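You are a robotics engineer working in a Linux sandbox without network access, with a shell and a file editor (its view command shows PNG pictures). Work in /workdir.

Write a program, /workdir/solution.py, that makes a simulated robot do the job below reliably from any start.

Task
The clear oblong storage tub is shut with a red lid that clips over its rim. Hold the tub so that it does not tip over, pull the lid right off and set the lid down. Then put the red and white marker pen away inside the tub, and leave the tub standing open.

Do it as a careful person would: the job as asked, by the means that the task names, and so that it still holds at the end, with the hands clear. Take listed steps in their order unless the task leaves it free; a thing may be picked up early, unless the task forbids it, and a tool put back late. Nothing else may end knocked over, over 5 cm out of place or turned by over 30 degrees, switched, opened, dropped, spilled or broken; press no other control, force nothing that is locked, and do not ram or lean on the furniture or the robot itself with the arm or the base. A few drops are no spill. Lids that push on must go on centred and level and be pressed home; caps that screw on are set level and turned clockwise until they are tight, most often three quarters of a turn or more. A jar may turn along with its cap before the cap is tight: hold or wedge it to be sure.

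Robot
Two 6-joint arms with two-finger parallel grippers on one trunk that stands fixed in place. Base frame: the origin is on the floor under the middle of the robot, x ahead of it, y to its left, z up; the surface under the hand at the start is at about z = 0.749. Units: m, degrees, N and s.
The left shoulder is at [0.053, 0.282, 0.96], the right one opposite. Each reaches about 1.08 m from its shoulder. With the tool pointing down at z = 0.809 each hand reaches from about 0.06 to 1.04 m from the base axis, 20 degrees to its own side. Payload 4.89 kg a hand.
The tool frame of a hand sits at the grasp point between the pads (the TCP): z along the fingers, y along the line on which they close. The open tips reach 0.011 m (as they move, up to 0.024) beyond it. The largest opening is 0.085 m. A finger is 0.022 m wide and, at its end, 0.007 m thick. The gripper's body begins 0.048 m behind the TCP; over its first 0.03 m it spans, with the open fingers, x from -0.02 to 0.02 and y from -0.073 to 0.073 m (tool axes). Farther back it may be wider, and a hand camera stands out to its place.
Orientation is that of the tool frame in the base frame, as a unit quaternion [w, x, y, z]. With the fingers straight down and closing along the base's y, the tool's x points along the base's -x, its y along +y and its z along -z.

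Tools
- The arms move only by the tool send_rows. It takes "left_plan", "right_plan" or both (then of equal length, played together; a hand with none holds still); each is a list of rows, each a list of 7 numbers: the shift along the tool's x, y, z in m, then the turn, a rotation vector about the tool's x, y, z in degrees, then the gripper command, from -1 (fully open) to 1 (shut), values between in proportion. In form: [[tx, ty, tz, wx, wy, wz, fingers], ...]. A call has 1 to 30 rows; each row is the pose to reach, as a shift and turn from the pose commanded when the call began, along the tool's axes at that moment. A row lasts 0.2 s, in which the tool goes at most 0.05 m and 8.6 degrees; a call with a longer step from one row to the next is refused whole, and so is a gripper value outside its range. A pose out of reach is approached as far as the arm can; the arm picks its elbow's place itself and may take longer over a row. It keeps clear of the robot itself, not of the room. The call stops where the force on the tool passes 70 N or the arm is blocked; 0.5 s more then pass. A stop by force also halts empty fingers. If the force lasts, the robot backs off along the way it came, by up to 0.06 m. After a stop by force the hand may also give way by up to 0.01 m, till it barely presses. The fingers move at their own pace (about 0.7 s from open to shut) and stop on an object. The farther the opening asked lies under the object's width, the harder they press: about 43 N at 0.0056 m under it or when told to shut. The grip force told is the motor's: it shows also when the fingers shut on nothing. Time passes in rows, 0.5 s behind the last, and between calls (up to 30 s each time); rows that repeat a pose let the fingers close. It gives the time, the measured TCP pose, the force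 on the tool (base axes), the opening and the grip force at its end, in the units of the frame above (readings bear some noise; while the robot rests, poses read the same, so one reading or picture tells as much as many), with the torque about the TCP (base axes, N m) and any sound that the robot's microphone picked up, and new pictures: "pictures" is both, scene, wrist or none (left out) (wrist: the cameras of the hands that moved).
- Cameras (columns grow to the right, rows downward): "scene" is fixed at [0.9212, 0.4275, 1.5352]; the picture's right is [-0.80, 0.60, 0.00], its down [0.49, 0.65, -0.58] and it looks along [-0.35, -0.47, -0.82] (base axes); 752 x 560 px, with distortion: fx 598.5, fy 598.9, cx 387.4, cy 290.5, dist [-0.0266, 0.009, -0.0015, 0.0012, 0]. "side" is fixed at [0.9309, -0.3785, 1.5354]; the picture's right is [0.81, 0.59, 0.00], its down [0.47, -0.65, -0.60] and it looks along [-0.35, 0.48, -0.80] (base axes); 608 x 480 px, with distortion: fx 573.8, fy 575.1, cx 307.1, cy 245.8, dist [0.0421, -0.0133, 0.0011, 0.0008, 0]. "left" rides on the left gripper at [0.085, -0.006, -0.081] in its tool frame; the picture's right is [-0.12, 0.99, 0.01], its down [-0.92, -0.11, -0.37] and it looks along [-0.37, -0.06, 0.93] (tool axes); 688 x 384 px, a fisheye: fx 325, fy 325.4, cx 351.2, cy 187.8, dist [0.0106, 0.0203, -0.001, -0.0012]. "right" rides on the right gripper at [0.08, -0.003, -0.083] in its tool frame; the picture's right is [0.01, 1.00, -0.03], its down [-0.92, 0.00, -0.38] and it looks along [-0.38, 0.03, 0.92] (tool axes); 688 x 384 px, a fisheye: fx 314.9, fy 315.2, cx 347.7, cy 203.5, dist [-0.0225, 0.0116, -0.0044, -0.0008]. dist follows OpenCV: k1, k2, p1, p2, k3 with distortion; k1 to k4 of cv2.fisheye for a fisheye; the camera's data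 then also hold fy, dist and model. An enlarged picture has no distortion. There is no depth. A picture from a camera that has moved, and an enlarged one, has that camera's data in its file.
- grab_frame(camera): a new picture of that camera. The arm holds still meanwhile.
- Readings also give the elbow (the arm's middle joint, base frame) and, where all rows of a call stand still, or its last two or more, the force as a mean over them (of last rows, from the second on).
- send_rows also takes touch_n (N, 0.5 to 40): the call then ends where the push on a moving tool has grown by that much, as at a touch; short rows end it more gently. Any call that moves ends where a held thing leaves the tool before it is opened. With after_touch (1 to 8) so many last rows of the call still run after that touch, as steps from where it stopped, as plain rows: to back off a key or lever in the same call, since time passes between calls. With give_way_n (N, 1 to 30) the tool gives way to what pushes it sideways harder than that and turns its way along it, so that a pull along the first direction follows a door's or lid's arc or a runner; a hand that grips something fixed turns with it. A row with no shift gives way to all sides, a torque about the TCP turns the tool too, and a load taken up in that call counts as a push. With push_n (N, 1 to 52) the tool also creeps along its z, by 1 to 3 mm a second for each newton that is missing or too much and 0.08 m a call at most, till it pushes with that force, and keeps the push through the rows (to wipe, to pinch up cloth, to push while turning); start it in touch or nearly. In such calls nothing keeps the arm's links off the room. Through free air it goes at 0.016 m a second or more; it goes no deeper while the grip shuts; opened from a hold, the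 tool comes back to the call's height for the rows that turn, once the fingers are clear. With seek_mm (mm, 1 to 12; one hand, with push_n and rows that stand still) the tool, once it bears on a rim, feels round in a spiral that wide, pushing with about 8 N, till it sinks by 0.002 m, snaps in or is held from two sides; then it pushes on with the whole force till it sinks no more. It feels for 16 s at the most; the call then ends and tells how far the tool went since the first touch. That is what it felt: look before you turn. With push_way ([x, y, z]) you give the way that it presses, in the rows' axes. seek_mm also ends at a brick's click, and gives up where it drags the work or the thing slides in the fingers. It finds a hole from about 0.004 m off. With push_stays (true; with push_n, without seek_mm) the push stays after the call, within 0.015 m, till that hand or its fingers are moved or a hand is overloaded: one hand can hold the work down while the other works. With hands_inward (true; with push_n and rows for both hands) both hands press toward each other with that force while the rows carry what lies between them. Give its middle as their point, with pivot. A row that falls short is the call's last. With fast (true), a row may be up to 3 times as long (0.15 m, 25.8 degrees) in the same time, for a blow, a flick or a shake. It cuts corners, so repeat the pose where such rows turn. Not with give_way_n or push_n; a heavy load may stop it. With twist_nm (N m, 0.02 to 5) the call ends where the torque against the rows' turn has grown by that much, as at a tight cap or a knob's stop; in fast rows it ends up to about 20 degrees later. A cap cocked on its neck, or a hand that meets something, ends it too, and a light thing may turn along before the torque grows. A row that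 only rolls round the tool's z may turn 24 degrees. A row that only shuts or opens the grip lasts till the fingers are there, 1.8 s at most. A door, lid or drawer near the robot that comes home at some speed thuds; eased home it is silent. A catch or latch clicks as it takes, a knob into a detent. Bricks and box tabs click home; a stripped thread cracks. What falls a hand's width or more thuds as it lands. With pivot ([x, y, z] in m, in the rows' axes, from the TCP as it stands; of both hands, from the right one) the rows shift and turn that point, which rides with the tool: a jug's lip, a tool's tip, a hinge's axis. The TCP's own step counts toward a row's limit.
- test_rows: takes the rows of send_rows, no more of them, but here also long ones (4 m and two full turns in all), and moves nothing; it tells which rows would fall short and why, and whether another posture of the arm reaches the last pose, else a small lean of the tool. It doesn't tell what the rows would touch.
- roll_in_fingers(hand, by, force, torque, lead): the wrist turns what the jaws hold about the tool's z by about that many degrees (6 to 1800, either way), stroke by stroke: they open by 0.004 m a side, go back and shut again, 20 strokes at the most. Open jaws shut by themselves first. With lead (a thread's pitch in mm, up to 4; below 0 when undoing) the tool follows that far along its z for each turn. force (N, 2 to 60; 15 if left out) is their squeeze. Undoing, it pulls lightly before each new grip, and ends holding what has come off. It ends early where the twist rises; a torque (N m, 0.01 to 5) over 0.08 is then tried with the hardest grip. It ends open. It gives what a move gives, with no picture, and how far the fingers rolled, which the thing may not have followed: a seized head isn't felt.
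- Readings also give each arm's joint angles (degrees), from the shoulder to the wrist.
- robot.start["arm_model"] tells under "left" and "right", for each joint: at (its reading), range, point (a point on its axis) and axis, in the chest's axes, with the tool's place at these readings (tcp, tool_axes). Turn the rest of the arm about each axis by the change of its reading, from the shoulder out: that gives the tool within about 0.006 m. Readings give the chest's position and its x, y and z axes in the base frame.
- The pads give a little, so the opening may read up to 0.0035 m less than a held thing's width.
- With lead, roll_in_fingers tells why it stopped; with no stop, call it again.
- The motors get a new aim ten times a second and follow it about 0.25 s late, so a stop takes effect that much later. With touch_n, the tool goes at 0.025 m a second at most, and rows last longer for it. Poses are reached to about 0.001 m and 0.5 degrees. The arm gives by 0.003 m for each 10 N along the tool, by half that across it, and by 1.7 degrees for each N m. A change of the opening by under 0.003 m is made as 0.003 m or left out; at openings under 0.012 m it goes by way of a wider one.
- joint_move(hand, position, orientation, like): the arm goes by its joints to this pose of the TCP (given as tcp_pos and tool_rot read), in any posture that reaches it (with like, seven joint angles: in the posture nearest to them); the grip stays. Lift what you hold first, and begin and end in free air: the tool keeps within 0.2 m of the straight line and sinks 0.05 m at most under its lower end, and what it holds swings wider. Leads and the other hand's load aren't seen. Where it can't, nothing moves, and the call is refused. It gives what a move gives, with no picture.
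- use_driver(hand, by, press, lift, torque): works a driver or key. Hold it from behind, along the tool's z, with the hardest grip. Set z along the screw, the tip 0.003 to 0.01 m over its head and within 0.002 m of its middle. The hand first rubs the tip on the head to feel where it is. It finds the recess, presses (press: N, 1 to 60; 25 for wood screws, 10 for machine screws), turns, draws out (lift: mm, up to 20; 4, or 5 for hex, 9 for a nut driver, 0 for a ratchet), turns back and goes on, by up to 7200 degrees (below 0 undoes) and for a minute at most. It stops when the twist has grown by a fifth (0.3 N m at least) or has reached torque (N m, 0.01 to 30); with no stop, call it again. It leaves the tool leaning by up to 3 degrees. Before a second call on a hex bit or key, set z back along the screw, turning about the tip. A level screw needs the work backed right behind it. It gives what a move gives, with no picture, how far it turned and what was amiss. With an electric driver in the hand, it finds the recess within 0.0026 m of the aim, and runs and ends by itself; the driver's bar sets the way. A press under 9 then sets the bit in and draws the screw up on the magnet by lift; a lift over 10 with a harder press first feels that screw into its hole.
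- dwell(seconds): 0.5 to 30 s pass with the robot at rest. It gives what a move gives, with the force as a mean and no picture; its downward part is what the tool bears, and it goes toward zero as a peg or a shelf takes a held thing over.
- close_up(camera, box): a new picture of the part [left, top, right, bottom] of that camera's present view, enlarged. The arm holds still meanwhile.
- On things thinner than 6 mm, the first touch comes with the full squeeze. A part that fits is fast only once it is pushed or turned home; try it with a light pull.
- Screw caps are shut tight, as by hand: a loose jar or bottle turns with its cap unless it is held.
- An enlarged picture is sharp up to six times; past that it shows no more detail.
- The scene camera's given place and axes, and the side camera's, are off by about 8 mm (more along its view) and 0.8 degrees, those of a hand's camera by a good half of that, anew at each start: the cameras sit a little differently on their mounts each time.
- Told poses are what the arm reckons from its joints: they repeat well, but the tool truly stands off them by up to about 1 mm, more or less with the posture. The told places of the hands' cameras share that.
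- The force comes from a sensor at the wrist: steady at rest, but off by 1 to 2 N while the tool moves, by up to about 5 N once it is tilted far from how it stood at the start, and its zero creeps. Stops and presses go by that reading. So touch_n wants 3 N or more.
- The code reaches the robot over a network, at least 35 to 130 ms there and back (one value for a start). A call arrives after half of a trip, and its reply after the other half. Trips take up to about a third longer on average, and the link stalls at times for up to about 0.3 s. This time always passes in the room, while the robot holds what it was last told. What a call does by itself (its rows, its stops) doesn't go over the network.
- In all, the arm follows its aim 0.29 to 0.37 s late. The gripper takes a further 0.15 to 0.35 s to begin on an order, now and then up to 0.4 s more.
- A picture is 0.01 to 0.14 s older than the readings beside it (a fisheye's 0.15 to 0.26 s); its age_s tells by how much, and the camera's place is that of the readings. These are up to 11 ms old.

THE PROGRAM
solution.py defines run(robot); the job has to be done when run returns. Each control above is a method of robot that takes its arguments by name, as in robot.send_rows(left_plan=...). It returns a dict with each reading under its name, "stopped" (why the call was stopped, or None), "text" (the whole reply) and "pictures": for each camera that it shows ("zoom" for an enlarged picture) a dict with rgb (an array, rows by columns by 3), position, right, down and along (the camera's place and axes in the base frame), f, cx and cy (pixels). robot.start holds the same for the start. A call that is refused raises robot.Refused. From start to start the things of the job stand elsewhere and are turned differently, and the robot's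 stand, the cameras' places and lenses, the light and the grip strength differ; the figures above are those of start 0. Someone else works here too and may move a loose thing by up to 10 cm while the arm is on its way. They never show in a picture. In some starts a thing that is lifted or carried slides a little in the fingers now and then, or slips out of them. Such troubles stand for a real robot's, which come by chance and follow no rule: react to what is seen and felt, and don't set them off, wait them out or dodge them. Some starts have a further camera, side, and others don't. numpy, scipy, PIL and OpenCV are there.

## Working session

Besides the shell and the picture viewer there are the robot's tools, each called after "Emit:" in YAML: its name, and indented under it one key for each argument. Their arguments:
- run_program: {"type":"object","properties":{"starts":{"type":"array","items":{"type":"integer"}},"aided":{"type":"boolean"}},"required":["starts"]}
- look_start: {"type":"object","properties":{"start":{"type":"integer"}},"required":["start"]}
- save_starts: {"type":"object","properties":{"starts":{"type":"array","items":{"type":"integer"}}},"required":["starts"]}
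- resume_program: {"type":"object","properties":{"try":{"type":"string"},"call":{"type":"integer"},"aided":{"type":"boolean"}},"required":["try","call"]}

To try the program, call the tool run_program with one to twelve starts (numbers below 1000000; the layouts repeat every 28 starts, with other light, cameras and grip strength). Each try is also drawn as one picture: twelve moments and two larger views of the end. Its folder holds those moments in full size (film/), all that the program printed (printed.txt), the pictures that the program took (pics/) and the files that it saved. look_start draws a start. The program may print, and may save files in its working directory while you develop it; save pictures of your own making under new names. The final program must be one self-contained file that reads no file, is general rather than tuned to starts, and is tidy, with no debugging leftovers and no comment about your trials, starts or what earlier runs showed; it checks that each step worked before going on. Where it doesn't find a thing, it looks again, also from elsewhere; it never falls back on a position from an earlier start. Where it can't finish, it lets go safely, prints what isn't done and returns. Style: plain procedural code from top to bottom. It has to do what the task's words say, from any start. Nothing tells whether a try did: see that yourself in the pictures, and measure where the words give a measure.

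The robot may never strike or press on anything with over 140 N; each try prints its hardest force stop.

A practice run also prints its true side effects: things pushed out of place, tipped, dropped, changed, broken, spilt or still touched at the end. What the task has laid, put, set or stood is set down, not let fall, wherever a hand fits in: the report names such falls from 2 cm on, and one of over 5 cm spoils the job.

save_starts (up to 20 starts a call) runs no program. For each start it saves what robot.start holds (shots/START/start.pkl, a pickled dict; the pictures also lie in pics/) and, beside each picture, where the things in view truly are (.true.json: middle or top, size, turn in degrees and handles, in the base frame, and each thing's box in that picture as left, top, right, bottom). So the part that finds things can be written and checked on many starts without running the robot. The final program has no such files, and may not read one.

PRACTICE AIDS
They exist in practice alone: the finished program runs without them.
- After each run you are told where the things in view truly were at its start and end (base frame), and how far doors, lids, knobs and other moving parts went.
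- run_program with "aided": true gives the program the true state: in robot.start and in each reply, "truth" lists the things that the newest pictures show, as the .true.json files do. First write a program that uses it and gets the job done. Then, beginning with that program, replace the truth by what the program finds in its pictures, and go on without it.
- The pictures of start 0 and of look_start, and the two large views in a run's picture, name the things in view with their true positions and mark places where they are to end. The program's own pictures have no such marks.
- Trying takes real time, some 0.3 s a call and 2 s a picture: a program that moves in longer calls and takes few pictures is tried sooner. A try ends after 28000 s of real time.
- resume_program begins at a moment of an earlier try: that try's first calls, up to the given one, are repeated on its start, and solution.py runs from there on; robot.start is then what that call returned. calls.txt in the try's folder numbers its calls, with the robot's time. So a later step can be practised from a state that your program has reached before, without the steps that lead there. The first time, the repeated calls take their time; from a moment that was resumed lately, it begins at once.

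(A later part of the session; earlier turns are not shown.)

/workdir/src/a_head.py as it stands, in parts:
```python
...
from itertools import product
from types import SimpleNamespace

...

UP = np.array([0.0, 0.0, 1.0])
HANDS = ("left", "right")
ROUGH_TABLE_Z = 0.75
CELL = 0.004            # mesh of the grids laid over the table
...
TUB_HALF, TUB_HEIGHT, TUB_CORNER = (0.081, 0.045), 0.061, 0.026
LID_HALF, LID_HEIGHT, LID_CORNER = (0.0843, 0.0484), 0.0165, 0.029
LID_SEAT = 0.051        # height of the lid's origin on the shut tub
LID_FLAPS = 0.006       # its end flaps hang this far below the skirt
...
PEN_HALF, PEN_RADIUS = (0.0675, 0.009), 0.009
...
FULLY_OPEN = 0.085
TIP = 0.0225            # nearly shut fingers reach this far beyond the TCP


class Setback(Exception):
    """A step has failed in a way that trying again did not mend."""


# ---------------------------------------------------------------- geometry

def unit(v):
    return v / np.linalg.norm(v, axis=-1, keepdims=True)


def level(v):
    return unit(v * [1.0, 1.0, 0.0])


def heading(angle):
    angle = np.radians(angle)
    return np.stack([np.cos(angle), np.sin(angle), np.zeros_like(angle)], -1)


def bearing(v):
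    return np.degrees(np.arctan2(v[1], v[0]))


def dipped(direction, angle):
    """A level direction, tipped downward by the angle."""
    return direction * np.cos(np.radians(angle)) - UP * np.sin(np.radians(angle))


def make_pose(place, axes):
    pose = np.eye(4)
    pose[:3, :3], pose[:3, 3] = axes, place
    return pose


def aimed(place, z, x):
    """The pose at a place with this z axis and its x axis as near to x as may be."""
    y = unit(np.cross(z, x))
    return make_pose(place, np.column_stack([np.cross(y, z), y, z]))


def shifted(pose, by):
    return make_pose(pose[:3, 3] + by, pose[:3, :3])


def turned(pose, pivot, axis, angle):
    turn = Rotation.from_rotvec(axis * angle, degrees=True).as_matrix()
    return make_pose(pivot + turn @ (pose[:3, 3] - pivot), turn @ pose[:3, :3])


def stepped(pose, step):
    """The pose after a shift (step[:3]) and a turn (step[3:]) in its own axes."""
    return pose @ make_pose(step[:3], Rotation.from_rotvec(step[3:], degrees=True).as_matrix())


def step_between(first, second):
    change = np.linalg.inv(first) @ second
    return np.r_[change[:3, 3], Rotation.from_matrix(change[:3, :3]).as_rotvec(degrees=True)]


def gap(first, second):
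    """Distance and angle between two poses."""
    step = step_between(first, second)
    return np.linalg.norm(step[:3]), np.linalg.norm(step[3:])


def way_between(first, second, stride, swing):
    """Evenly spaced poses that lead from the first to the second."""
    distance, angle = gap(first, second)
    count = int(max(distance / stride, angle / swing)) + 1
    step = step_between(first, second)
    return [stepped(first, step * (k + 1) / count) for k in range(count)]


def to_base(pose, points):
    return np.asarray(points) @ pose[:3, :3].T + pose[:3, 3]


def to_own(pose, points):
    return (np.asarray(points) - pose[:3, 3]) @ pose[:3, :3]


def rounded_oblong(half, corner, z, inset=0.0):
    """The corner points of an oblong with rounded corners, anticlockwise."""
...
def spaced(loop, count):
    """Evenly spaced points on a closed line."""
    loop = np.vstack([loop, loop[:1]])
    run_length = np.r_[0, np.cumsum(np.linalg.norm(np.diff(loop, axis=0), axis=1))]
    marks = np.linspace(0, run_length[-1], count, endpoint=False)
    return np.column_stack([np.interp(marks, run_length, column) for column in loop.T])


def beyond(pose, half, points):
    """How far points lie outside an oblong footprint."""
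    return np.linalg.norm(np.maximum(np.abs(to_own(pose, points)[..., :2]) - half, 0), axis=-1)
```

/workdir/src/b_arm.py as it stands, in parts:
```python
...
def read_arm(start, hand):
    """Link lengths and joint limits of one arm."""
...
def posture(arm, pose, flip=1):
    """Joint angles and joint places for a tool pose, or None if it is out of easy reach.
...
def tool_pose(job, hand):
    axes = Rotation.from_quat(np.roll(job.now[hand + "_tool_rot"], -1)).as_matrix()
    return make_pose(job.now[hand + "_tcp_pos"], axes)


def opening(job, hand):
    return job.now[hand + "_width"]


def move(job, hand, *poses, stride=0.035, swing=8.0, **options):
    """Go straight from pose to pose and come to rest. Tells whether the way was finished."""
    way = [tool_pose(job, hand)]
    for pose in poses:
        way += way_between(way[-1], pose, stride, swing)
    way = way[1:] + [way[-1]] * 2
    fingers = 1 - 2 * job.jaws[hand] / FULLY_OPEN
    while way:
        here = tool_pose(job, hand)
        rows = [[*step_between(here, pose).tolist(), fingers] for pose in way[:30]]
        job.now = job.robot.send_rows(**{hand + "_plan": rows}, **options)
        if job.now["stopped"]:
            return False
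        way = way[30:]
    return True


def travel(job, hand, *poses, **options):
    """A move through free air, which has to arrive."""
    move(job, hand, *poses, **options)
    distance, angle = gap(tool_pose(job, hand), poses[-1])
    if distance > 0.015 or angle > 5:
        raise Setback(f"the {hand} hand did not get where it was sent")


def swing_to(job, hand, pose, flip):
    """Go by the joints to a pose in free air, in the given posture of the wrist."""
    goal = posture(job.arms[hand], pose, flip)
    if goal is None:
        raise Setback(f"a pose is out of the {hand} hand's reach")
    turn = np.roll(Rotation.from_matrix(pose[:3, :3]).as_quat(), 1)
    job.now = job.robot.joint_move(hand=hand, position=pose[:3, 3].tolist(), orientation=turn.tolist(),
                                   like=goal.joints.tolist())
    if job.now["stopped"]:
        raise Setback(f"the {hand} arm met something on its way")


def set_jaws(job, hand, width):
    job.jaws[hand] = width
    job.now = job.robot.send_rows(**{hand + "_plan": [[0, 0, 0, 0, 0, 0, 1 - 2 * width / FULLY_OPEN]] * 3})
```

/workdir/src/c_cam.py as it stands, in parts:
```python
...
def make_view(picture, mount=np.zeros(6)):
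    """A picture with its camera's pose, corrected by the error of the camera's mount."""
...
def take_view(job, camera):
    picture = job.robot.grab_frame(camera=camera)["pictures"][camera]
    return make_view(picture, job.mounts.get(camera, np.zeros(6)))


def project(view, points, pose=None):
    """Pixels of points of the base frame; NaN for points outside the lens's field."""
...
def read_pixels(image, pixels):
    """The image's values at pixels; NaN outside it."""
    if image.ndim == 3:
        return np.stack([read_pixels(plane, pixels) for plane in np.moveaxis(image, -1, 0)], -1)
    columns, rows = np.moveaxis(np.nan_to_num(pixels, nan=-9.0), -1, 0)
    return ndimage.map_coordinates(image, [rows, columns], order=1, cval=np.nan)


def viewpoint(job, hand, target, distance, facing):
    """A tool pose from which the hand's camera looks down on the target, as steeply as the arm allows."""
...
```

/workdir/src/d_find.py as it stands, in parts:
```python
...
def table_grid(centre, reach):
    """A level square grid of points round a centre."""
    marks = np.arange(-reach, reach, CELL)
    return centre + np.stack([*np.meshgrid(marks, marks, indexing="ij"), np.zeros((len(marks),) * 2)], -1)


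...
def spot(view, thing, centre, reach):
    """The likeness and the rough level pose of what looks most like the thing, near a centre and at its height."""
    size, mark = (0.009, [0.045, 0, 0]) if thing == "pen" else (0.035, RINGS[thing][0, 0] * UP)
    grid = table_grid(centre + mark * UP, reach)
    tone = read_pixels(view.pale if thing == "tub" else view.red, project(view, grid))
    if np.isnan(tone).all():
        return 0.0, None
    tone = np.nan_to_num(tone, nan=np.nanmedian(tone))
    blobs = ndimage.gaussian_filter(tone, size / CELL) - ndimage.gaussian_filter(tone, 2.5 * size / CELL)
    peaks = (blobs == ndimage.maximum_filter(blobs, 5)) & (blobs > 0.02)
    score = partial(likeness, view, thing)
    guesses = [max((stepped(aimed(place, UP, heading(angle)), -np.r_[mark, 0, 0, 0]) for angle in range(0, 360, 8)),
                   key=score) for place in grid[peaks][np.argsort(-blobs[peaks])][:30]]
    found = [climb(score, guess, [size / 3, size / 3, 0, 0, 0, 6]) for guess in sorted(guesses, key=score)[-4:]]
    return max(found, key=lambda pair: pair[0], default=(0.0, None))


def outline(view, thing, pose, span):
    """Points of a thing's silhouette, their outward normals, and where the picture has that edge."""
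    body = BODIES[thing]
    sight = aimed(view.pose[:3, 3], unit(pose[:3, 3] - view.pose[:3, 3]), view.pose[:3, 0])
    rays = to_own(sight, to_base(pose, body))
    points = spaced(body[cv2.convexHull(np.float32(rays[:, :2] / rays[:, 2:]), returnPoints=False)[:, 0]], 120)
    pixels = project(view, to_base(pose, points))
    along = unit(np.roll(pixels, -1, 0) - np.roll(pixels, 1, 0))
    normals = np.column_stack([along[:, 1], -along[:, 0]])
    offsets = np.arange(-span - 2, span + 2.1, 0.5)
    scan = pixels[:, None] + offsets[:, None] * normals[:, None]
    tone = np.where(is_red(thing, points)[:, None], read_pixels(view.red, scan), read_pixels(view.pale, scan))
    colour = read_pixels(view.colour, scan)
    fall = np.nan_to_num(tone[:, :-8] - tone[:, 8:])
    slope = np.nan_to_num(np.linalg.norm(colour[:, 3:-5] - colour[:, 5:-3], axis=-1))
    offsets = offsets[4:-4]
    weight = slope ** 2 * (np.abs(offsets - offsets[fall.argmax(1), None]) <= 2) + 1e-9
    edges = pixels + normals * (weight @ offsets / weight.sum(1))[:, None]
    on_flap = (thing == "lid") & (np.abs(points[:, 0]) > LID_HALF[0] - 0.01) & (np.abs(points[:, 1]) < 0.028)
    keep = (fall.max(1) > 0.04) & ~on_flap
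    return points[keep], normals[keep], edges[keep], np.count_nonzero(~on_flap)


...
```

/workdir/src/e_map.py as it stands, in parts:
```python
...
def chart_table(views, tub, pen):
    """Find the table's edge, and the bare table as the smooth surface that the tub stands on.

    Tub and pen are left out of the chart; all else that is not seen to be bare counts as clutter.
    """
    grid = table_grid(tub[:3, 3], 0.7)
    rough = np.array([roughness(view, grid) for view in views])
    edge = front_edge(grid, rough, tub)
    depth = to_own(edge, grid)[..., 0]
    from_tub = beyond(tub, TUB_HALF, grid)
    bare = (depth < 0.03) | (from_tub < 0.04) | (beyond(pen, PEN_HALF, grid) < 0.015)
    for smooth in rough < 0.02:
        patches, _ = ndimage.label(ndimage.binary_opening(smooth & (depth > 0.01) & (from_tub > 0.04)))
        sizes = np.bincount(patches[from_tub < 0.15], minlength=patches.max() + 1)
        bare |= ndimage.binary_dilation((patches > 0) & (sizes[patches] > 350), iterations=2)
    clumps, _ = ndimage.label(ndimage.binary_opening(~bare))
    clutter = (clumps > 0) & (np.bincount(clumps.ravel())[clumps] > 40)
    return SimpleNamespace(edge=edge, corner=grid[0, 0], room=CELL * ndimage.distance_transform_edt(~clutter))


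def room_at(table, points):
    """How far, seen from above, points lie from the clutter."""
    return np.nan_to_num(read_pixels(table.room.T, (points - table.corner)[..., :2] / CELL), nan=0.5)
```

```bash
cd /workdir && python - <<'E'
s=open('src/a_head.py').read()
s=s.replace('UP = np.array([0.0, 0.0, 1.0])\n','AHEAD, LEFTWARD, UP = np.eye(3)\n')
s=s.replace('''def way_between(first, second, stride, swing):
    """Evenly spaced poses that lead from the first to the second."""
    distance, angle = gap(first, second)
    count = int(max(distance / stride, angle / swing)) + 1
    step = step_between(first, second)
    return [stepped(first, step * (k + 1) / count) for k in range(count)]
''','''def filled_in(poses, stride, swing):
    """A way through the poses in even steps of at most this length and angle."""
    way = [poses[0]]
    for first, second in zip(poses, poses[1:]):
        distance, angle = gap(first, second)
        count = int(max(distance / stride, angle / swing)) + 1
        step = step_between(first, second)
        way += [stepped(first, step * (k + 1) / count) for k in range(count)]
    return way
''')
open('src/a_head.py','w').write(s)
s=open('src/b_arm.py').read()
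s=s.replace('''    way = [tool_pose(job, hand)]
    for pose in poses:
        way += way_between(way[-1], pose, stride, swing)
    way = way[1:] + [way[-1]] * 2
''','''    way = filled_in([tool_pose(job, hand), *poses], stride, swing)[1:] + [poses[-1]] * 2
''')
s=s.replace("def swing_to(job, hand, pose, flip):","def swing_to(job, hand, pose, flip=1):")
s=s.replace('''def move(job, hand, *poses''','''def holds(job, hand):
    """Whether the jaws are shut on something."""
    return job.jaws[hand] == 0 and opening(job, hand) > 0.008


def move(job, hand, *poses''')
s=s.rstrip()+'''


def rest(job, hand):
    """Draw a hand back to hang in front of its shoulder."""
    swing_to(job, hand, aimed(job.arms[hand].base + [0.33, 0, 0.14], -UP, -AHEAD))


'''
open('src/b_arm.py','w').write(s)
s=open('src/c_cam.py').read()
s=s.replace('''            return pose
    return None
''','''            return pose
    raise Setback(f"the {hand} hand cannot get near enough to look")
''')
open('src/c_cam.py','w').write(s)
s=open('src/d_find.py').read()
s=s.replace('''    return points[keep], normals[keep], edges[keep], np.count_nonzero(~on_flap)
''','''    in_picture = np.count_nonzero(np.isfinite(tone).all(1) & ~on_flap)
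    return points[keep], normals[keep], edges[keep], max(in_picture, len(points) // 2)
''')
s+='''def sight(view, thing, centre, reach):
    """The thing's pose near a centre, after a rating from 0 to 1 of how well the view bears it out."""
    score, pose = spot(view, thing, centre, reach)
    if score < 0.35:
        return 0.0, None
    pose, _, share = fit([view], thing, pose)
    return score * share, pose


def look(job, cameras, thing, centre, reach):
    """The thing's pose from the first of these cameras that shows it well, or None."""
    best = 0.4, None
    for camera in cameras:
        best = max(best, sight(take_view(job, camera), thing, centre, reach), key=itemgetter(0))
        if best[0] > 0.65:
            break
    return best[1]


def search(job, thing, height, hands):
    """A rough pose of a thing anywhere on the table. The hands look from elsewhere till a camera shows it."""
    centre = np.array([0.65, 0.0, height])
    pose = look(job, job.all_cameras, thing, centre, 0.85)
    for inward, hand in product((25, 0, 50), hands):
        if pose is not None:
            break
        arm = job.arms[hand]
        outward = heading(inward * np.sign(arm.offset))
        swing_to(job, hand, aimed(arm.base + 0.6 * outward + 0.15 * UP, dipped(outward, 80), -outward))
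        pose = look(job, job.all_cameras, thing, centre, 0.85)
        rest(job, hand)
    if pose is None:
        raise Setback(f"the {thing} was not found")
    return pose


'''
s=s.replace("key=lambda pair: pair[0]","key=itemgetter(0)")
open('src/d_find.py','w').write(s)
s=open('src/e_map.py').read()
a=s.index("    from_tub = beyond"); 
s=s[:a]+'''    from_tub = beyond(tub, TUB_HALF, grid)
    bare = (depth < 0.03) | (from_tub < 0.04) | (beyond(pen, PEN_HALF, grid) < 0.02)
    for smooth in rough < 0.02:
        patches, count = ndimage.label(ndimage.binary_opening(smooth & (depth > 0.01) & (from_tub > 0.04)))
        along_edge = np.bincount(patches[(depth < 0.08) & (from_tub < 0.45)], minlength=count + 1)
        bare |= ndimage.binary_dilation((patches > 0) & (along_edge[patches] > 200), iterations=2)
    clumps, _ = ndimage.label(ndimage.binary_opening(~bare))
    area = (clumps > 0) * np.bincount(clumps.ravel())[clumps] * CELL ** 2
    from_any, from_big = (CELL * (ndimage.distance_transform_edt(area < least) -
                                  ndimage.distance_transform_edt(area >= least)) for least in (0.025 ** 2, 0.055 ** 2))
    return SimpleNamespace(edge=edge, corner=grid[0, 0], from_any=from_any, from_big=from_big)


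def charted(job, distances, points):
    """How far, seen from above, points lie from the clutter."""
    return np.nan_to_num(read_pixels(distances.T, (points - job.table.corner)[..., :2] / CELL), nan=0.5)


def depth_of(job, points):
    """How far behind the table's front edge points lie."""
    return to_own(job.table.edge, points)[..., 0]


def footprint(pose, half):
    return to_base(pose, spaced(rounded_oblong(half, 0.02, 0), 30))


def followed(job, hand, poses, flip):
    """The steps of a way with the arm's posture at each, or None if the arm cannot follow it."""
    way = filled_in(poses, 0.05, 15)
    stances = [posture(job.arms[hand], pose, flip) for pose in way]
    if not all(stances) or np.abs(np.diff([stance.joints for stance in stances], axis=0)).max() > 50:
        return None
    return list(zip(way, stances))


def clearance(job, hand, poses, flip):
    """The least distance between arm and clutter along a way; minus infinity if it cannot be followed."""
    steps = followed(job, hand, poses, flip)
    if steps is None:
        return -np.inf
    centres = np.array([[*to_base(pose, HAND_BALLS[:, :3]), stance.wrist, stance.knuckle, stance.cuff,
                         (3 * stance.cuff + stance.elbow) / 4] for pose, stance in steps])
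    above = centres[..., 2] - job.tub[2, 3] - CLUTTER_HEIGHT
    radii = np.r_[HAND_BALLS[:, 3], [JOINT_RADIUS] * 4]
    return (np.maximum(charted(job, job.table.from_big, centres), above) - radii).min()


def best_choice(choices, cost, room, what):
    """The choice with the most room for its cost. Room beyond AMPLE_ROOM counts for nothing."""
    best, chosen = -np.inf, None
    for choice in sorted(choices, key=lambda choice: cost(*choice)):
        if AMPLE_ROOM - cost(*choice) <= best:
            break
        worth = min(room(*choice), AMPLE_ROOM) - cost(*choice)
        if worth > best:
            best, chosen = worth, choice
    if chosen is None:
        raise Setback(f"there is no way to {what}")
    return chosen


'''
open('src/e_map.py','w').write(s)
s=open('src/a_head.py').read()
s=s.replace('''from types import''','''from operator import itemgetter
from types import''')
s=s.replace('''TIP = 0.0225            # nearly shut fingers reach this far beyond the TCP
''','''TIP = 0.0225            # nearly shut fingers reach this far beyond the TCP
# Balls (centre in the tool frame, radius) round the fingers, their links, the hand's body and its camera.
HAND_BALLS = np.array([[0, -0.02, 0, 0.012], [0, 0.02, 0, 0.012], [0, -0.036, -0.06, 0.022], [0, 0.036, -0.06, 0.022],
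                       [0, 0, -0.11, 0.042], [0, 0, -0.17, 0.042], [0.085, 0, -0.1, 0.03]])
JOINT_RADIUS = 0.055
CLUTTER_HEIGHT = 0.24   # anything big on the table is taken to be this tall
AMPLE_ROOM = 0.02
''')
open('src/a_head.py','w').write(s)
E
cat > src/f_tub.py <<'E'
# ---------------------------------------------------------------- holding the tub

def holder_way(tub):
    """The holder's way to the tub's near end: in free air, looking, in front of it, and gripping."""
    grip = aimed([-0.05, 0, 0.021], dipped(AHEAD, 24), UP)
    return [tub @ shifted(grip, by) for by in ([-0.095, 0, 0.16], [-0.095, 0, 0.06], [-0.075, 0, 0], [0, 0, 0])]


def survey(job):
    """Find lid and pen roughly, and give the tub to the nearer hand."""
    job.lid = search(job, "lid", ROUGH_TABLE_Z + LID_SEAT, HANDS)
    job.pen = search(job, "pen", ROUGH_TABLE_Z + PEN_RADIUS, HANDS)
    job.holder, job.opener = sorted(HANDS, key=lambda hand: np.linalg.norm(job.lid[:3, 3] - job.arms[hand].base))
    job.side = 1 if job.holder == "left" else -1
    rest(job, job.opener)


def facing_away(job, pose):
    """Of an oblong's two like poses, the one whose x points away from the holder's shoulder."""
    outward = pose[:3, 3] - job.arms[job.holder].base
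    return pose if pose[:3, 0] @ outward > 0 else turned(pose, pose[:3, 3], UP, 180)


def measure_shut_tub(job, views):
    """Fit the lid, and the mount of the holder's camera, to the views. Tells whether they all agree."""
    lid, mount, share = fit(views, "lid", job.lid, (0, 1, 2, 5), job.mounts[job.holder])
    if share > 0.65:
        job.lid, job.mounts[job.holder] = facing_away(job, lid), mount
        job.tub = shifted(job.lid, -LID_SEAT * UP)
    return share > 0.65


def view_shut_tub(job):
    """Look down on the lid from three sides. Tells whether it was seen to lie still."""
    job.top_views = []
    for turn in (80, 0, -80):
        facing = heading(bearing(facing_away(job, job.lid)[:3, 0]) + job.side * turn)
        swing_to(job, job.holder, viewpoint(job, job.holder, job.lid[:3, 3], 0.29, facing))
        job.top_views.append(take_view(job, job.holder))
        rating, lid = sight(job.top_views[-1], "lid", job.lid[:3, 3], 0.25)
        if lid is None:
            job.lid = search(job, "lid", job.lid[2, 3], [job.holder])
            return False
        job.lid = lid
    return measure_shut_tub(job, job.top_views)


def close_in_on_tub(job):
    """Go down in front of the tub, measuring it on the way, and grip it. Tells whether it is held."""
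    hand, views = job.holder, list(job.top_views)
    for stage in (1, 2):
        travel(job, hand, holder_way(job.tub)[stage])
        views.append(take_view(job, hand))
        if not measure_shut_tub(job, views):
            return False
    if not move(job, hand, *holder_way(job.tub)[2:], stride=0.005, touch_n=5):
        return False
    set_jaws(job, hand, 0)
    return abs(opening(job, hand) - TUB_WAIST) < 0.004


def leave_tub(job):
    """Open the holder and take it back the way it came."""
    set_jaws(job, job.holder, FULLY_OPEN)
    free, _, front, _ = holder_way(job.tub)
    if tool_pose(job, job.holder)[2, 3] < front[2, 3] + 0.02:
        travel(job, job.holder, front, stride=0.008)
    travel(job, job.holder, free)


def hold_tub(job):
    for _ in range(TRIES):
        if not view_shut_tub(job):
            continue
        way = holder_way(job.tub)
        swing_to(job, job.holder, way[0], -1 if followed(job, job.holder, way, -1) else 1)
        if close_in_on_tub(job):
            job.home = job.tub
            return
        leave_tub(job)
    raise Setback("the tub could not be gripped")


def slide_tub(job, tub):
    """Slide the held tub over the table."""
    if gap(job.tub, tub) > (1e-4, 0) or gap(job.tub, tub)[1] > 0.1:
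        travel(job, job.holder, holder_way(tub)[-1], stride=0.008, swing=2.5)
    job.tub = tub


def release_tub(job):
    slide_tub(job, job.home)
    leave_tub(job)


E
cat > src/g_lid.py <<'E'
# ---------------------------------------------------------------- the lid

def clamp_pose(job, lid, dip):
    """The opener's pose with one finger over and one under the lid's long edge."""
    inward = job.side * LEFTWARD
    z = dipped(inward, dip)
    return lid @ aimed(-0.0387 * inward + 0.006 * UP - TIP * z, z, -AHEAD)


def opener_way(job, lid):
    """The opener's way: in free air, beside the lid, clamping, peeling it about its far edge, and lifting it."""
    inward = job.side * lid[:3, 1]
    clamp = clamp_pose(job, lid, 30)
    beside = shifted(clamp, -0.05 * clamp[:3, 2])
    free = shifted(beside, 0.17 * UP + 0.08 * level(job.arms[job.opener].base - beside[:3, 3]))
    hinge = lid[:3, 3] + 0.046 * inward + 0.01 * UP
    peel = [turned(clamp, hinge, np.cross(UP, inward), angle) for angle in (5, 10, 15, 20)]
    return [free, beside, clamp, *peel, shifted(peel[-1], 0.025 * UP + 0.008 * inward)]


def chart_strip(job):
    """Have the opener look over the table on its side of the tub, and chart it."""
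    target = to_base(job.tub, [0.03, -0.28 * job.side, 0])
    swing_to(job, job.opener, viewpoint(job, job.opener, target, 0.44, job.tub[:3, 0]))
    view = take_view(job, job.opener)
    rating, pen = sight(view, "pen", on_table(job, job.pen[:3, 3], PEN_RADIUS), 0.25)
    if rating > 0.4:
        job.pen = pen
    job.table = chart_table([*job.top_views, view], job.tub, job.pen)


def on_table(job, point, height):
    return np.r_[point[:2], job.tub[2, 3] + height]


def plan_opening(job):
    """Where the tub should stand for the opener to reach it well, and the posture of the opener's wrist."""
    edge, holder_flip = job.table.edge, np.sign(job.now[job.holder + "_joint angles"][5])

    def placed(slide, pull, turn):
        return shifted(turned(job.home, job.home[:3, 3], UP, turn), -job.side * slide * edge[:3, 1] - pull * edge[:3, 0])

    def room(slide, pull, turn, flip):
        tub = placed(slide, pull, turn)
        rim = footprint(tub, LID_HALF)
        arm_room = clearance(job, job.opener, opener_way(job, shifted(tub, LID_SEAT * UP)), flip)
        if arm_room == -np.inf or not followed(job, job.holder, [holder_way(job.home)[-1], holder_way(tub)[-1]],
                                               holder_flip):
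            return -np.inf
        from_pen = min(beyond(step, LID_HALF, footprint(job.pen, PEN_HALF)).min()
                       for step in filled_in([job.home, tub], 0.05, 15))
        return min(arm_room, charted(job, job.table.from_any, rim).min(), 2 * (from_pen - 0.015))

    pulls = np.arange(0, max(depth_of(job, job.home[:3, 3]) - 0.085, 0.01), 0.03)
    slide, pull, turn, flip = best_choice(
        product(np.arange(0, 0.31, 0.02), pulls, range(-40, 41, 5), (-1, 1)),
        lambda slide, pull, turn, flip: 0.06 * (slide + pull) + 0.0002 * abs(turn) + 0.002 * flip,
        room, "reach the lid with the other hand")
    return placed(slide, pull, turn), flip


def lid_is_on_tub(job):
    """Whether the holder's camera sees red over the near part of the tub's mouth."""
    view = take_view(job, job.holder)
    mouth = table_grid(np.array([-0.035, 0, TUB_HEIGHT]), 0.025)
    return np.nanmean(read_pixels(view.red, project(view, to_base(job.tub, mouth)))) > 0.1


def pull_lid_off(job):
    hand = job.opener
    chart_strip(job)
    tub, job.flip = plan_opening(job)
    slide_tub(job, tub)
    job.lid = shifted(tub, LID_SEAT * UP)
    free, beside, clamp, *peel = opener_way(job, job.lid)
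    swing_to(job, hand, free, job.flip)
    for _ in range(TRIES):
        job.jaws[hand] = 0.036
        travel(job, hand, beside)
        move(job, hand, clamp, stride=0.003, touch_n=5)
        set_jaws(job, hand, 0)
        if holds(job, hand) and move(job, hand, *peel, stride=0.003, swing=2) and holds(job, hand):
            return
        set_jaws(job, hand, 0.036)
        here = tool_pose(job, hand)
        travel(job, hand, shifted(here, -0.05 * level(here[:3, 2])), stride=0.008)
    raise Setback("the lid did not come off")


def lay_way(job, lid):
    """The opener's way to lay the lid on the table: high above, just above, down, drawn back, and in free air."""
    down = clamp_pose(job, shifted(lid, 0.005 * UP), 38)
    back = shifted(down, 0.006 * UP - 0.03 * level(down[:3, 2]))
    free = shifted(back, 0.24 * UP + 0.05 * level(job.arms[job.opener].base - back[:3, 3]))
    return [shifted(down, 0.08 * UP), shifted(down, 0.03 * UP), down, back, free]


def plan_lid_spot(job):
    """A pose for the lid on bare table, clear of edge, tub, pen and clutter."""
    edge, here = job.table.edge, tool_pose(job, job.opener)
    start = to_own(edge, job.tub[:3, 3])[1]
    pen = footprint(job.pen, PEN_HALF)

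    def placed(aside, depth, turn):
        return edge @ aimed([depth, start - job.side * aside, LID_FLAPS], UP, heading(job.side * turn))

    def room(*choice):
        lid = placed(*choice)
        rim = footprint(lid, LID_HALF)
        under_hand = stepped(lid, np.r_[-0.11 * job.side * LEFTWARD, 0, 0, 0])
        least = min(depth_of(job, rim).min() - 0.01, charted(job, job.table.from_any, rim).min() - 0.005,
                    beyond(job.tub, TUB_HALF, rim).min() - 0.035, beyond(job.home, TUB_HALF, rim).min() - 0.035,
                    beyond(lid, LID_HALF, pen).min() - 0.03, beyond(under_hand, (0.025, 0.07), pen).min() - 0.01)
        return min(least, clearance(job, job.opener, [here, *lay_way(job, lid)], job.flip)) if least > 0 else -np.inf

    return placed(*best_choice(
        product(np.arange(0.14, 0.6, 0.02), np.arange(0.07, 0.2, 0.01), range(-90, 31, 15)),
        lambda aside, depth, turn: 0.02 * aside + 0.01 * abs(depth - 0.12) + 0.00004 * abs(turn),
        room, "set the lid down"))


def set_lid_down(job):
    hand = job.opener
    pen = look(job, job.all_cameras, "pen", on_table(job, job.pen[:3, 3], PEN_RADIUS), 0.25)
    if pen is not None and gap(pen, job.pen)[0] > 0.025:
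        job.pen = pen
    job.lid = plan_lid_spot(job)
    high, low, down, back, free = lay_way(job, job.lid)
    if move(job, hand, high, low, stride=0.015, swing=5):
        move(job, hand, shifted(down, -0.012 * UP), stride=0.002, touch_n=4)
        here = tool_pose(job, hand)
        job.jaws[hand] = 0.032
        eased = shifted(here, 0.006 * np.sign(here[2, 1]) * here[:3, 1] + 0.001 * UP)
        move(job, hand, eased, stride=0.002)
        travel(job, hand, shifted(eased, -0.03 * level(here[:3, 2])), stride=0.004)
    travel(job, hand, free)
    rest(job, hand)
    if lid_is_on_tub(job):
        raise Setback("the lid is still on the tub")


E
cat > src/h_pen.py <<'E'
# ---------------------------------------------------------------- the pen

def locate(job, thing, place, distance):
    """Measure a thing from above with the holder's camera, searching for it if it is not at that place."""
    hand = job.holder
    for turn in (0, 40, -40):
        facing = heading(bearing(job.table.edge[:3, 0]) + turn)
        swing_to(job, hand, viewpoint(job, hand, place, distance, facing))
        pose = look(job, [hand], thing, place, 0.25)
        if pose is not None:
            return pose
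        place = search(job, thing, place[2], [hand])[:3, 3]
    raise Setback(f"the {thing} was not seen clearly")


def pen_way(job, pen, end, pitch, roll):
    """The way to pinch the pen with the fingertips: over open table, just above the pen, and at it."""
    centre, along = pen[:3, 3], end * pen[:3, 0]
    grip = aimed(centre + 0.017 * UP, -UP, along)
    grip = turned(turned(grip, centre, np.cross(UP, along), pitch), centre, along, roll)
    sag = np.abs(np.sin(np.radians([pitch, roll]))) @ [0.011, 0.016]
    grip = shifted(grip, -max(sag - 0.0015, 0) * grip[:3, 2])
    hover = shifted(grip, -0.05 * grip[:3, 2])
    inward = job.table.edge[:3, 0]
    return [shifted(hover, 0.07 * UP + (OPEN_DEPTH - depth_of(job, centre)) * inward), hover, grip]


def plan_pinch(job):
    """Toward which of the pen's ends the camera points, and how the hand leans along and across the pen."""
    return best_choice(product((1, -1), range(-20, 21, 5), (0, -6, 6, -12, 12)),
                       lambda end, pitch, roll: 0.0005 * abs(pitch) + 0.0008 * abs(roll),
                       lambda *pinch: clearance(job, job.holder, pen_way(job, job.pen, *pinch), 1), "reach the pen")


def pick_pen_up(job):
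    """Tells whether the pen is in the fingers. Ends over open table either way."""
    hand = job.holder
    pinch = plan_pinch(job)
    gate, hover, grip = pen_way(job, job.pen, *pinch)
    swing_to(job, hand, gate)
    job.jaws[hand] = 0.04
    travel(job, hand, hover, stride=0.02)
    pen, _, share = fit([take_view(job, hand)], "pen", job.pen)
    if share > 0.5 and gap(pen, job.pen)[0] < 0.01:
        job.pen = pen
        _, hover, grip = pen_way(job, pen, *pinch)
        if move(job, hand, hover, grip, stride=0.005, touch_n=4):
            set_jaws(job, hand, 0)
    move(job, hand, hover, shifted(gate, -0.035 * UP), stride=0.015)
    return holds(job, hand)


def held_pen(job, view):
    """The pen's pose in the holder's tool frame, measured anew; None if it is not about where it was."""
    tool = tool_pose(job, job.holder)
    pen, _, share = fit([view], "pen", tool @ job.in_hand, (0, 1, 2, 4, 5))
    return np.linalg.inv(tool) @ pen if share > 0.3 else None


def tub_way(job, end):
    """The poses that hold the pen level over the tub's middle and low inside it."""
    along = job.in_hand[:3, 0] * np.sign(job.in_hand[0, 0])
    in_tool = aimed(job.in_hand[:3, 3], unit(np.cross(along, LEFTWARD)), along)
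    pose = aimed(job.tub[:3, 3], -UP, end * job.tub[:3, 0]) @ np.linalg.inv(in_tool)
    pose[2, 3] = job.tub[2, 3] + 0.045 + 0.015 * abs(pose[2, 0])
    return [shifted(pose, 0.065 * UP), pose]


def lower_pen(job):
    hand = job.holder
    here = tool_pose(job, hand)
    end, = best_choice([(1,), (-1,)], lambda end: 0.00005 * gap(here, tub_way(job, end)[0])[1],
                       lambda end: clearance(job, hand, [here, *tub_way(job, end)], 1), "bring the pen to the tub")
    if move(job, hand, tub_way(job, end)[0], stride=0.02):
        view = take_view(job, hand)
        tub, _, share = fit([view], "tub", job.tub)
        job.in_hand = held_pen(job, view)
        job.tub = tub
        above, inside = tub_way(job, end)
        move(job, hand, above)
        move(job, hand, inside, stride=0.003, touch_n=3)
        set_jaws(job, hand, opening(job, hand) + 0.007)
        travel(job, hand, above, stride=0.008)
    here = tool_pose(job, hand)
    job.pen = here
    travel(job, hand, shifted(here, 0.05 * UP))


def stow_pen(job):
    job.tub = locate(job, "tub", job.tub[:3, 3], 0.34)
    for _ in range(TRIES):
        job.pen = locate(job, "pen", on_table(job, job.pen[:3, 3], PEN_RADIUS), 0.35)
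        if beyond(job.tub, TUB_HALF, footprint(job.pen, PEN_HALF)).max() == 0:
            rest(job, job.holder)
            return
        if pick_pen_up(job):
            lower_pen(job)
    raise Setback("the pen did not get into the tub")


E
cat > src/y_run.py <<'E'
# ---------------------------------------------------------------- the job

def begin(robot):
    """The record of what is known about robot and things."""
    start = robot.start
    job = SimpleNamespace(robot=robot, now=start, jaws=dict.fromkeys(HANDS, FULLY_OPEN),
                          arms={hand: read_arm(start, hand) for hand in HANDS},
                          mounts={camera: np.zeros(6) for camera in start["pictures"]},
                          all_cameras=sorted(start["pictures"], key=lambda camera: camera in HANDS))
    job.cameras = {hand: np.linalg.inv(tool_pose(job, hand)) @ make_view(start["pictures"][hand]).told
                   for hand in HANDS}
    return job


def run(robot):
    job = begin(robot)
    survey(job)
    hold_tub(job)
    pull_lid_off(job)
    set_lid_down(job)
    release_tub(job)
    stow_pen(job)
E
python - <<'E'
s=open('/workdir/src/a_head.py').read()
s=s.replace("LID_SEAT = 0.051 ","TUB_WAIST = 0.0776      # the opening of jaws that grip the tub's body\nLID_SEAT = 0.051 ")
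s=s.replace("AMPLE_ROOM = 0.02\n","AMPLE_ROOM = 0.02\nOPEN_DEPTH = 0.085      # things are carried this far behind the table's edge\nTRIES = 5\n")
open('/workdir/src/a_head.py','w').write(s)
s=open('/workdir/src/h_pen.py').read()
s=s.replace('''            set_jaws(job, hand, 0)
    move(job, hand, hover, shifted''','''            set_jaws(job, hand, 0)
            job.in_hand = np.linalg.inv(grip) @ pen
    move(job, hand, hover, shifted''')
open('/workdir/src/h_pen.py','w').write(s)
s=open('/workdir/src/e_map.py').read()
s=s.replace("spaced(rounded_oblong(half, 0.02, 0), 30)","spaced(rounded_oblong(half, half[1] / 2, 0), 30)")
open('/workdir/src/e_map.py','w').write(s)
E
cat > src/z_dev.py <<'E'


# ---- development tracing
import pickle as _pk, sys as _sys
np.set_printoptions(precision=4,suppress=True,linewidth=200)
_LOG=[]; _TR={}
def _p(pose): return 'None' if pose is None else f'{pose[:3,3].round(4)} yaw {bearing(pose[:3,0]):.1f} pitch {np.degrees(np.arcsin(pose[2,0])):.1f}'
def _t(thing):
    t=_TR.get({'lid':'lid','tub':'trimmings tub','pen':'marker pen'}[thing]); return '' if t is None else f"| true {t['centre']} {t['yaw']} tilt {t['tilt']} z {t['foot_top_z']}"
class _Bot:
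    def __init__(s,r): s.r=r; s.start=r.start; s.Refused=r.Refused; s.n=0; s.last=r.start
    def __getattr__(s,name):
        def call(**kw):
            s.n+=1; r=getattr(s.r,name)(**kw); f=_sys._getframe(1); names=[]
            while f and f.f_code.co_name not in('run','<module>'):
                if f.f_code.co_name[0] not in '<_': names.append(f.f_code.co_name)
                f=f.f_back
            who='/'.join(names[::-1])
            for t in r.get('truth',[]): _TR[t['name']]=t
            if name=='grab_frame':
                _LOG.append((s.n,who,kw['camera'],{k:v for k,v in r['pictures'][kw['camera']].items() if k!='rgb'},r.get('truth'),_JOB[0].mounts[kw['camera']].copy(),{h:tool_pose(_JOB[0],h) for h in HANDS})); print(s.n,who,kw['camera'])
            else:
                h=kw.get('hand') or ('left' if 'left_plan' in kw else 'right')
                ex=[l[:160] for l in r['text'].split('\n') if l.strip() and not l.startswith(('left_','right_','chest','t:','truth'))]
                print(s.n,who,h[0],'t',r['t'],r[h+'_tcp_pos'],'F',r[h+'_force'],'w',r[h+'_width'],'STOP '+str(r['stopped']) if r['stopped'] else '',ex or '')
            return r
        return call
_fit,_sight,_best,_run,_begin,_chart=fit,sight,best_choice,run,begin,chart_table
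_JOB=[]
def begin(robot):
    _JOB.append(_begin(robot)); return _JOB[0]
def fit(views,thing,pose,*a):
    r=_fit(views,thing,pose,*a)
    if _sys._getframe(1).f_code.co_name!='sight': print('     fit',thing,len(views),_p(r[0]),'share %.2f'%r[2],'' if r[1] is None else r[1],_t(thing))
    return r
def sight(view,thing,*a):
    r=_sight(view,thing,*a); print('     sight',thing,'%.2f'%r[0],_p(r[1]),_t(thing)); return r
def best_choice(choices,cost,room,what):
    import time; t=time.process_time(); r=_best(choices,cost,room,what); print('     CHOICE',what,np.round(r,3),'room %.3f'%room(*r),'%.1fs'%(time.process_time()-t)); return r
def chart_table(views,tub,pen):
    tb=_chart(views,tub,pen); g=table_grid(tub[:3,3],0.7)
    im=np.uint8(np.nan_to_num(read_pixels(views[-1].colour,project(views[-1],g))))[:,:,::-1].copy()
    m=tb.from_any<0; im[m]=im[m]//2+np.uint8([100,0,0]); im[np.abs(to_own(tb.edge,g)[...,0])<0.002]=(0,255,0)
    cv2.imwrite('chart.png',im); print('     edge',_p(tb.edge),'tub depth',to_own(tb.edge,tub[:3,3])[0].round(3)); return tb
def run(robot):
    try: _run(_Bot(robot))
    finally: _pk.dump(_LOG,open('log.pkl','wb'))
E
cat src/*.py > solution.py; python -c "import solution"; wc -l solution.py
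```

```text
987 solution.py
```

Emit:
run_program:
  starts: [0,3]
  aided: true

```text
start 0: the program ran to its end; ended at 126 s after 62 calls; force stops 0; side effects: none; picture: runs/014_start0/film.png
truly, at the start (base frame, m): trimmings tub middle [0.837, 0.156, 0.779], turned -57.0 degrees; marker pen middle [0.714, -0.175, 0.758], turned 31.0 degrees; small spray bottle trigger middle [0.765, -0.249, 0.929], turned to -0.0 degrees (shut 0.0, open 20.0); small spray bottle middle [0.789, -0.268, 0.861], turned -39.0 degrees; box lid middle [0.877, -0.144, 0.838], turned -152.0 degrees; gift box middle [0.877, -0.144, 0.794], turned -152.0 degrees; lid middle [0.837, 0.156, 0.808], turned -57.0 degrees; hand vacuum power button middle [0.529, -0.51, 0.901], slid to -0.0 (shut 0.0, open 0.002); hand vacuum middle [0.568, -0.439, 0.825], turned -119.0 degrees; kitchen scale tare button middle [0.731, -0.457, 0.768], slid to -0.0 (shut 0.0, open 0.002); gold sequin jar cap middle [1.007, -0.076, 0.822], turned -118.0 degrees; sequin dish middle [0.947, -0.358, 0.772], turned -163.0 degrees; kitchen scale middle [0.832, -0.477, 0.758], turned -133.0 degrees; light green pom-pom middle [0.999, -0.239, 0.762], turned -155.0 degrees
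truly, at the end (base frame, m): trimmings tub middle [0.838, 0.155, 0.779], turned -58.0 degrees; marker pen middle [0.835, 0.153, 0.762], turned -60.0 degrees; hand vacuum power button middle [0.529, -0.51, 0.901], slid to -0.0 (shut 0.0, open 0.002); hand vacuum middle [0.568, -0.439, 0.825], turned -119.0 degrees; small spray bottle trigger middle [0.765, -0.249, 0.929], turned to -0.0 degrees (shut 0.0, open 20.0)
truly, parts that move: small spray bottle trigger turns from 0 (shut) to 20 (open) degrees: -0 at the start, -0 to -0 on the way, -0 at the end; hand vacuum power button slides from 0 (shut) to 2 (open) mm: -0 at the start, -0 to -0 on the way, -0 at the end; kitchen scale tare button slides from 0 (shut) to 2 (open) mm: -0 at the start, -0 to -0 on the way, -0 at the end; top pedestal drawer slides from 0 (shut) to 455 (open) mm: 0 at the start, 0 to 0 on the way, 0 at the end
 w 0.085  
48 stow_pen/pick_pen_up/travel/move l t 95.8 [0.7131, -0.1734, 0.8253] F [-0.6, 0.7, 0.3] w 0.0402  ["left joints allow a turn about the tool's z of: [230.0, -110.0]"]
49 stow_pen/pick_pen_up/take_view left
     fit pen 1 [ 0.7152 -0.1763  0.7586] yaw 29.4 pitch 0.0 share 0.87  | true [0.714, -0.175, 0.758] 31.0 tilt 0 z [0.749, 0.767]
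50 stow_pen/pick_pen_up/move l t 99.5 [0.7153, -0.1758, 0.776] F [0.1, 0.0, 0.3] w 0.0402  ["left joints allow a turn about the tool's z of: [230.0, -110.0]"]
51 stow_pen/pick_pen_up/set_jaws l t 101.4 [0.7153, -0.1758, 0.776] F [0.1, 0.2, 0.6] w 0.0168  ["left joints allow a turn about the tool's z of: [230.0, -110.0]"]
52 stow_pen/pick_pen_up/move l t 105.4 [0.6141, -0.0657, 0.8605] F [-0.1, 0.1, -0.1] w 0.0168  ["left joints allow a turn about the tool's z of: [230.0, -110.0]"]
     CHOICE bring the pen to the tub [-1] room 0.114 0.0s
53 stow_pen/lower_pen/move l t 109.7 [0.8359, 0.1553, 0.8589] F [0.4, 0.0, 0.0] w 0.0168  ["left joints allow a turn about the tool's z of: [120.0, -220.0]"]
54 stow_pen/lower_pen/take_view left
     fit tub 1 [0.8343 0.1537 0.7496] yaw -60.4 pitch 0.0 share 0.63  | true [0.838, 0.155, 0.779] -58.0 tilt 0 z [0.749, 0.81]
     fit pen 1 [0.831  0.1539 0.8411] yaw -61.9 pitch -2.1 share 0.82  | true [0.835, 0.155, 0.841] -60.0 tilt 4 z [0.831, 0.851]
55 stow_pen/lower_pen/move l t 111.2 [0.8387, 0.1556, 0.8601] F [-0.5, 0.5, -0.2] w 0.0168  ["left joints allow a turn about the tool's z of: [120.0, -220.0]"]
56 stow_pen/lower_pen/move l t 116.6 [0.8396, 0.1556, 0.7953] F [0.1, 0.1, 0.0] w 0.0168  ["left joints allow a turn about the tool's z of: [120.0, -220.0]"]
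57 stow_pen/lower_pen/set_jaws l t 118.3 [0.8396, 0.1556, 0.7954] F [-0.2, 0.2, 0.4] w 0.0246  ["left joints allow a turn about the tool's z of: [120.0, -220.0]"]
58 stow_pen/lower_pen/travel/move l t 121.2 [0.8383, 0.156, 0.8599] F [-0.4, 0.2, 0.1] w 0.0246  ["left joints allow a turn about the tool's z of: [120.0, -220.0]"]
59 stow_pen/lower_pen/travel/move l t 122.7 [0.838, 0.1561, 0.9102] F [0.3, 0.6, 0.0] w 0.0246  ["left joints allow a turn about the tool's z of: [120.0, -220.0]"]
60 stow_pen/locate/swing_to l t 123.8 [0.8279, 0.2058, 1.0026] F [-0.6, 0.4, -0.9] w 0.0246  
61 stow_pen/locate/look/take_view left
     sight pen 0.62 [0.8363 0.1525 0.7586] yaw -61.9 pitch 0.0 | true [0.835, 0.153, 0.762] -60.0 tilt 18 z [0.75, 0.773]
62 stow_pen/rest/swing_to l t 126.3 [0.39, 0.4202, 1.1003] F [-0.2, 0.5, 0.1] w 0.0246

start 3: the program crashed; ended at 78 s after 41 calls; force stops 0; side effects: none; picture: runs/014_start3/film.png
truly, at the start (base frame, m): trimmings tub middle [0.817, 0.216, 0.787], turned -47.0 degrees; marker pen middle [0.529, -0.155, 0.766], turned -80.0 degrees; small spray bottle trigger middle [0.805, -0.169, 0.937], turned to -0.0 degrees (shut 0.0, open 20.0); hand vacuum power button middle [0.55, -0.4, 0.909], slid to -0.0 (shut 0.0, open 0.002); lid middle [0.817, 0.216, 0.816], turned -47.0 degrees; small spray bottle middle [0.82, -0.196, 0.869], turned -62.0 degrees; hand vacuum middle [0.62, -0.36, 0.833], turned -150.0 degrees; box lid middle [0.867, -0.059, 0.851], turned -140.0 degrees; gift box middle [0.867, -0.059, 0.804], turned -140.0 degrees
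truly, at the end (base frame, m): trimmings tub middle [0.817, 0.216, 0.787], turned -47.0 degrees; marker pen middle [0.529, -0.155, 0.766], turned -80.0 degrees; hand vacuum power button middle [0.55, -0.4, 0.909], slid to -0.0 (shut 0.0, open 0.002); lid middle [0.721, 0.036, 0.771], turned -101.0 degrees; ball of twine middle [1.032, 0.374, 0.79], turned -106.0 degrees; hand vacuum middle [0.62, -0.36, 0.833], turned -150.0 degrees; box lid middle [0.867, -0.059, 0.851], turned -140.0 degrees; gold sequin jar cap middle [1.029, 0.018, 0.83], turned -131.0 degrees; gift box middle [0.867, -0.059, 0.804], turned -140.0 degrees; gold sequin jar middle [1.029, 0.018, 0.795], turned -131.0 degrees; small spray bottle trigger middle [0.805, -0.169, 0.937], turned to -0.0 degrees (shut 0.0, open 20.0)
truly, parts that move: small spray bottle trigger turns from 0 (shut) to 20 (open) degrees: -0 at the start, -0 to -0 on the way, -0 at the end; hand vacuum power button slides from 0 (shut) to 2 (open) mm: -0 at the start, -0 to -0 on the way, -0 at the end
 tool's z of: [40.0, -300.0]"]
31 set_lid_down/rest/swing_to r t 65.8 [0.3896, -0.42, 1.1002] F [0.5, 0.5, 0.2] w 0.032  
32 set_lid_down/lid_is_on_tub/take_view left
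33 release_tub/leave_tub/set_jaws l t 67.7 [0.7828, 0.2529, 0.7778] F [1.9, -3.9, -1.7] w 0.0852  ["left joints allow a turn about the tool's z of: [140.0, -210.0]"]
34 release_tub/leave_tub/travel/move l t 70.8 [0.732, 0.308, 0.7782] F [2.8, -4.0, -1.7] w 0.0852  ["left joints allow a turn about the tool's z of: [130.0, -220.0]"]
35 release_tub/leave_tub/travel/move l t 72.9 [0.7181, 0.3234, 0.9376] F [3.0, -3.6, -1.7] w 0.0852  ["left joints allow a turn about the tool's z of: [120.0, -220.0]"]
36 stow_pen/locate/swing_to l t 76.3 [0.7692, 0.2679, 0.9852] F [0.7, 0.4, -0.4] w 0.0852  
37 stow_pen/locate/look/take_view left
     sight tub 0.14 [0.8391 0.1916 0.757 ] yaw 132.2 pitch 0.0 | true [0.817, 0.216, 0.787] -47.0 tilt 0 z [0.757, 0.818]
38 stow_pen/locate/search/look/take_view scene
     sight tub 0.43 [0.1447 0.2212 0.757 ] yaw -168.9 pitch 0.0 | true [0.817, 0.216, 0.787] -47.0 tilt 0 z [0.757, 0.818]
39 stow_pen/locate/search/look/take_view side
     sight tub 0.27 [-0.0179 -0.113   0.757 ] yaw -88.8 pitch 0.0 | true [0.817, 0.216, 0.787] -47.0 tilt 0 z [0.757, 0.818]
40 stow_pen/locate/search/look/take_view right
     sight tub 0.19 [ 0.8297 -0.4082  0.757 ] yaw 29.1 pitch 0.0 | true [0.817, 0.216, 0.787] -47.0 tilt 0 z [0.757, 0.818]
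41 stow_pen/locate/search/look/take_view left
     sight tub 0.00 None | true [0.817, 0.216, 0.787] -47.0 tilt 0 z [0.757, 0.818]
Traceback (most recent call last):
  File "solution.py", line 986, in run
    try: _run(_Bot(robot))
         ~~~~^^^^^^^^^^^^^
  File "solution.py", line 940, in run
    stow_pen(job)
    ~~~~~~~~^^^^^
  File "solution.py", line 908, in stow_pen
    job.tub = locate(job, "tub", job.tub[:3, 3], 0.34)
              ~~~~~~^^^^^^^^^^^^^^^^^^^^^^^^^^^^^^^^^^
  File "solution.py", line 825, in locate
    swing_to(job, hand, viewpoint(job, hand, place, distance, facing))
                        ~~~~~~~~~^^^^^^^^^^^^^^^^^^^^^^^^^^^^^^^^^^^^
  File "solution.py", line 320, in viewpoint
    raise Setback(f"the {hand} hand cannot get near enough to look")
<run_path>.Setback: the left hand cannot get near enough to look
```

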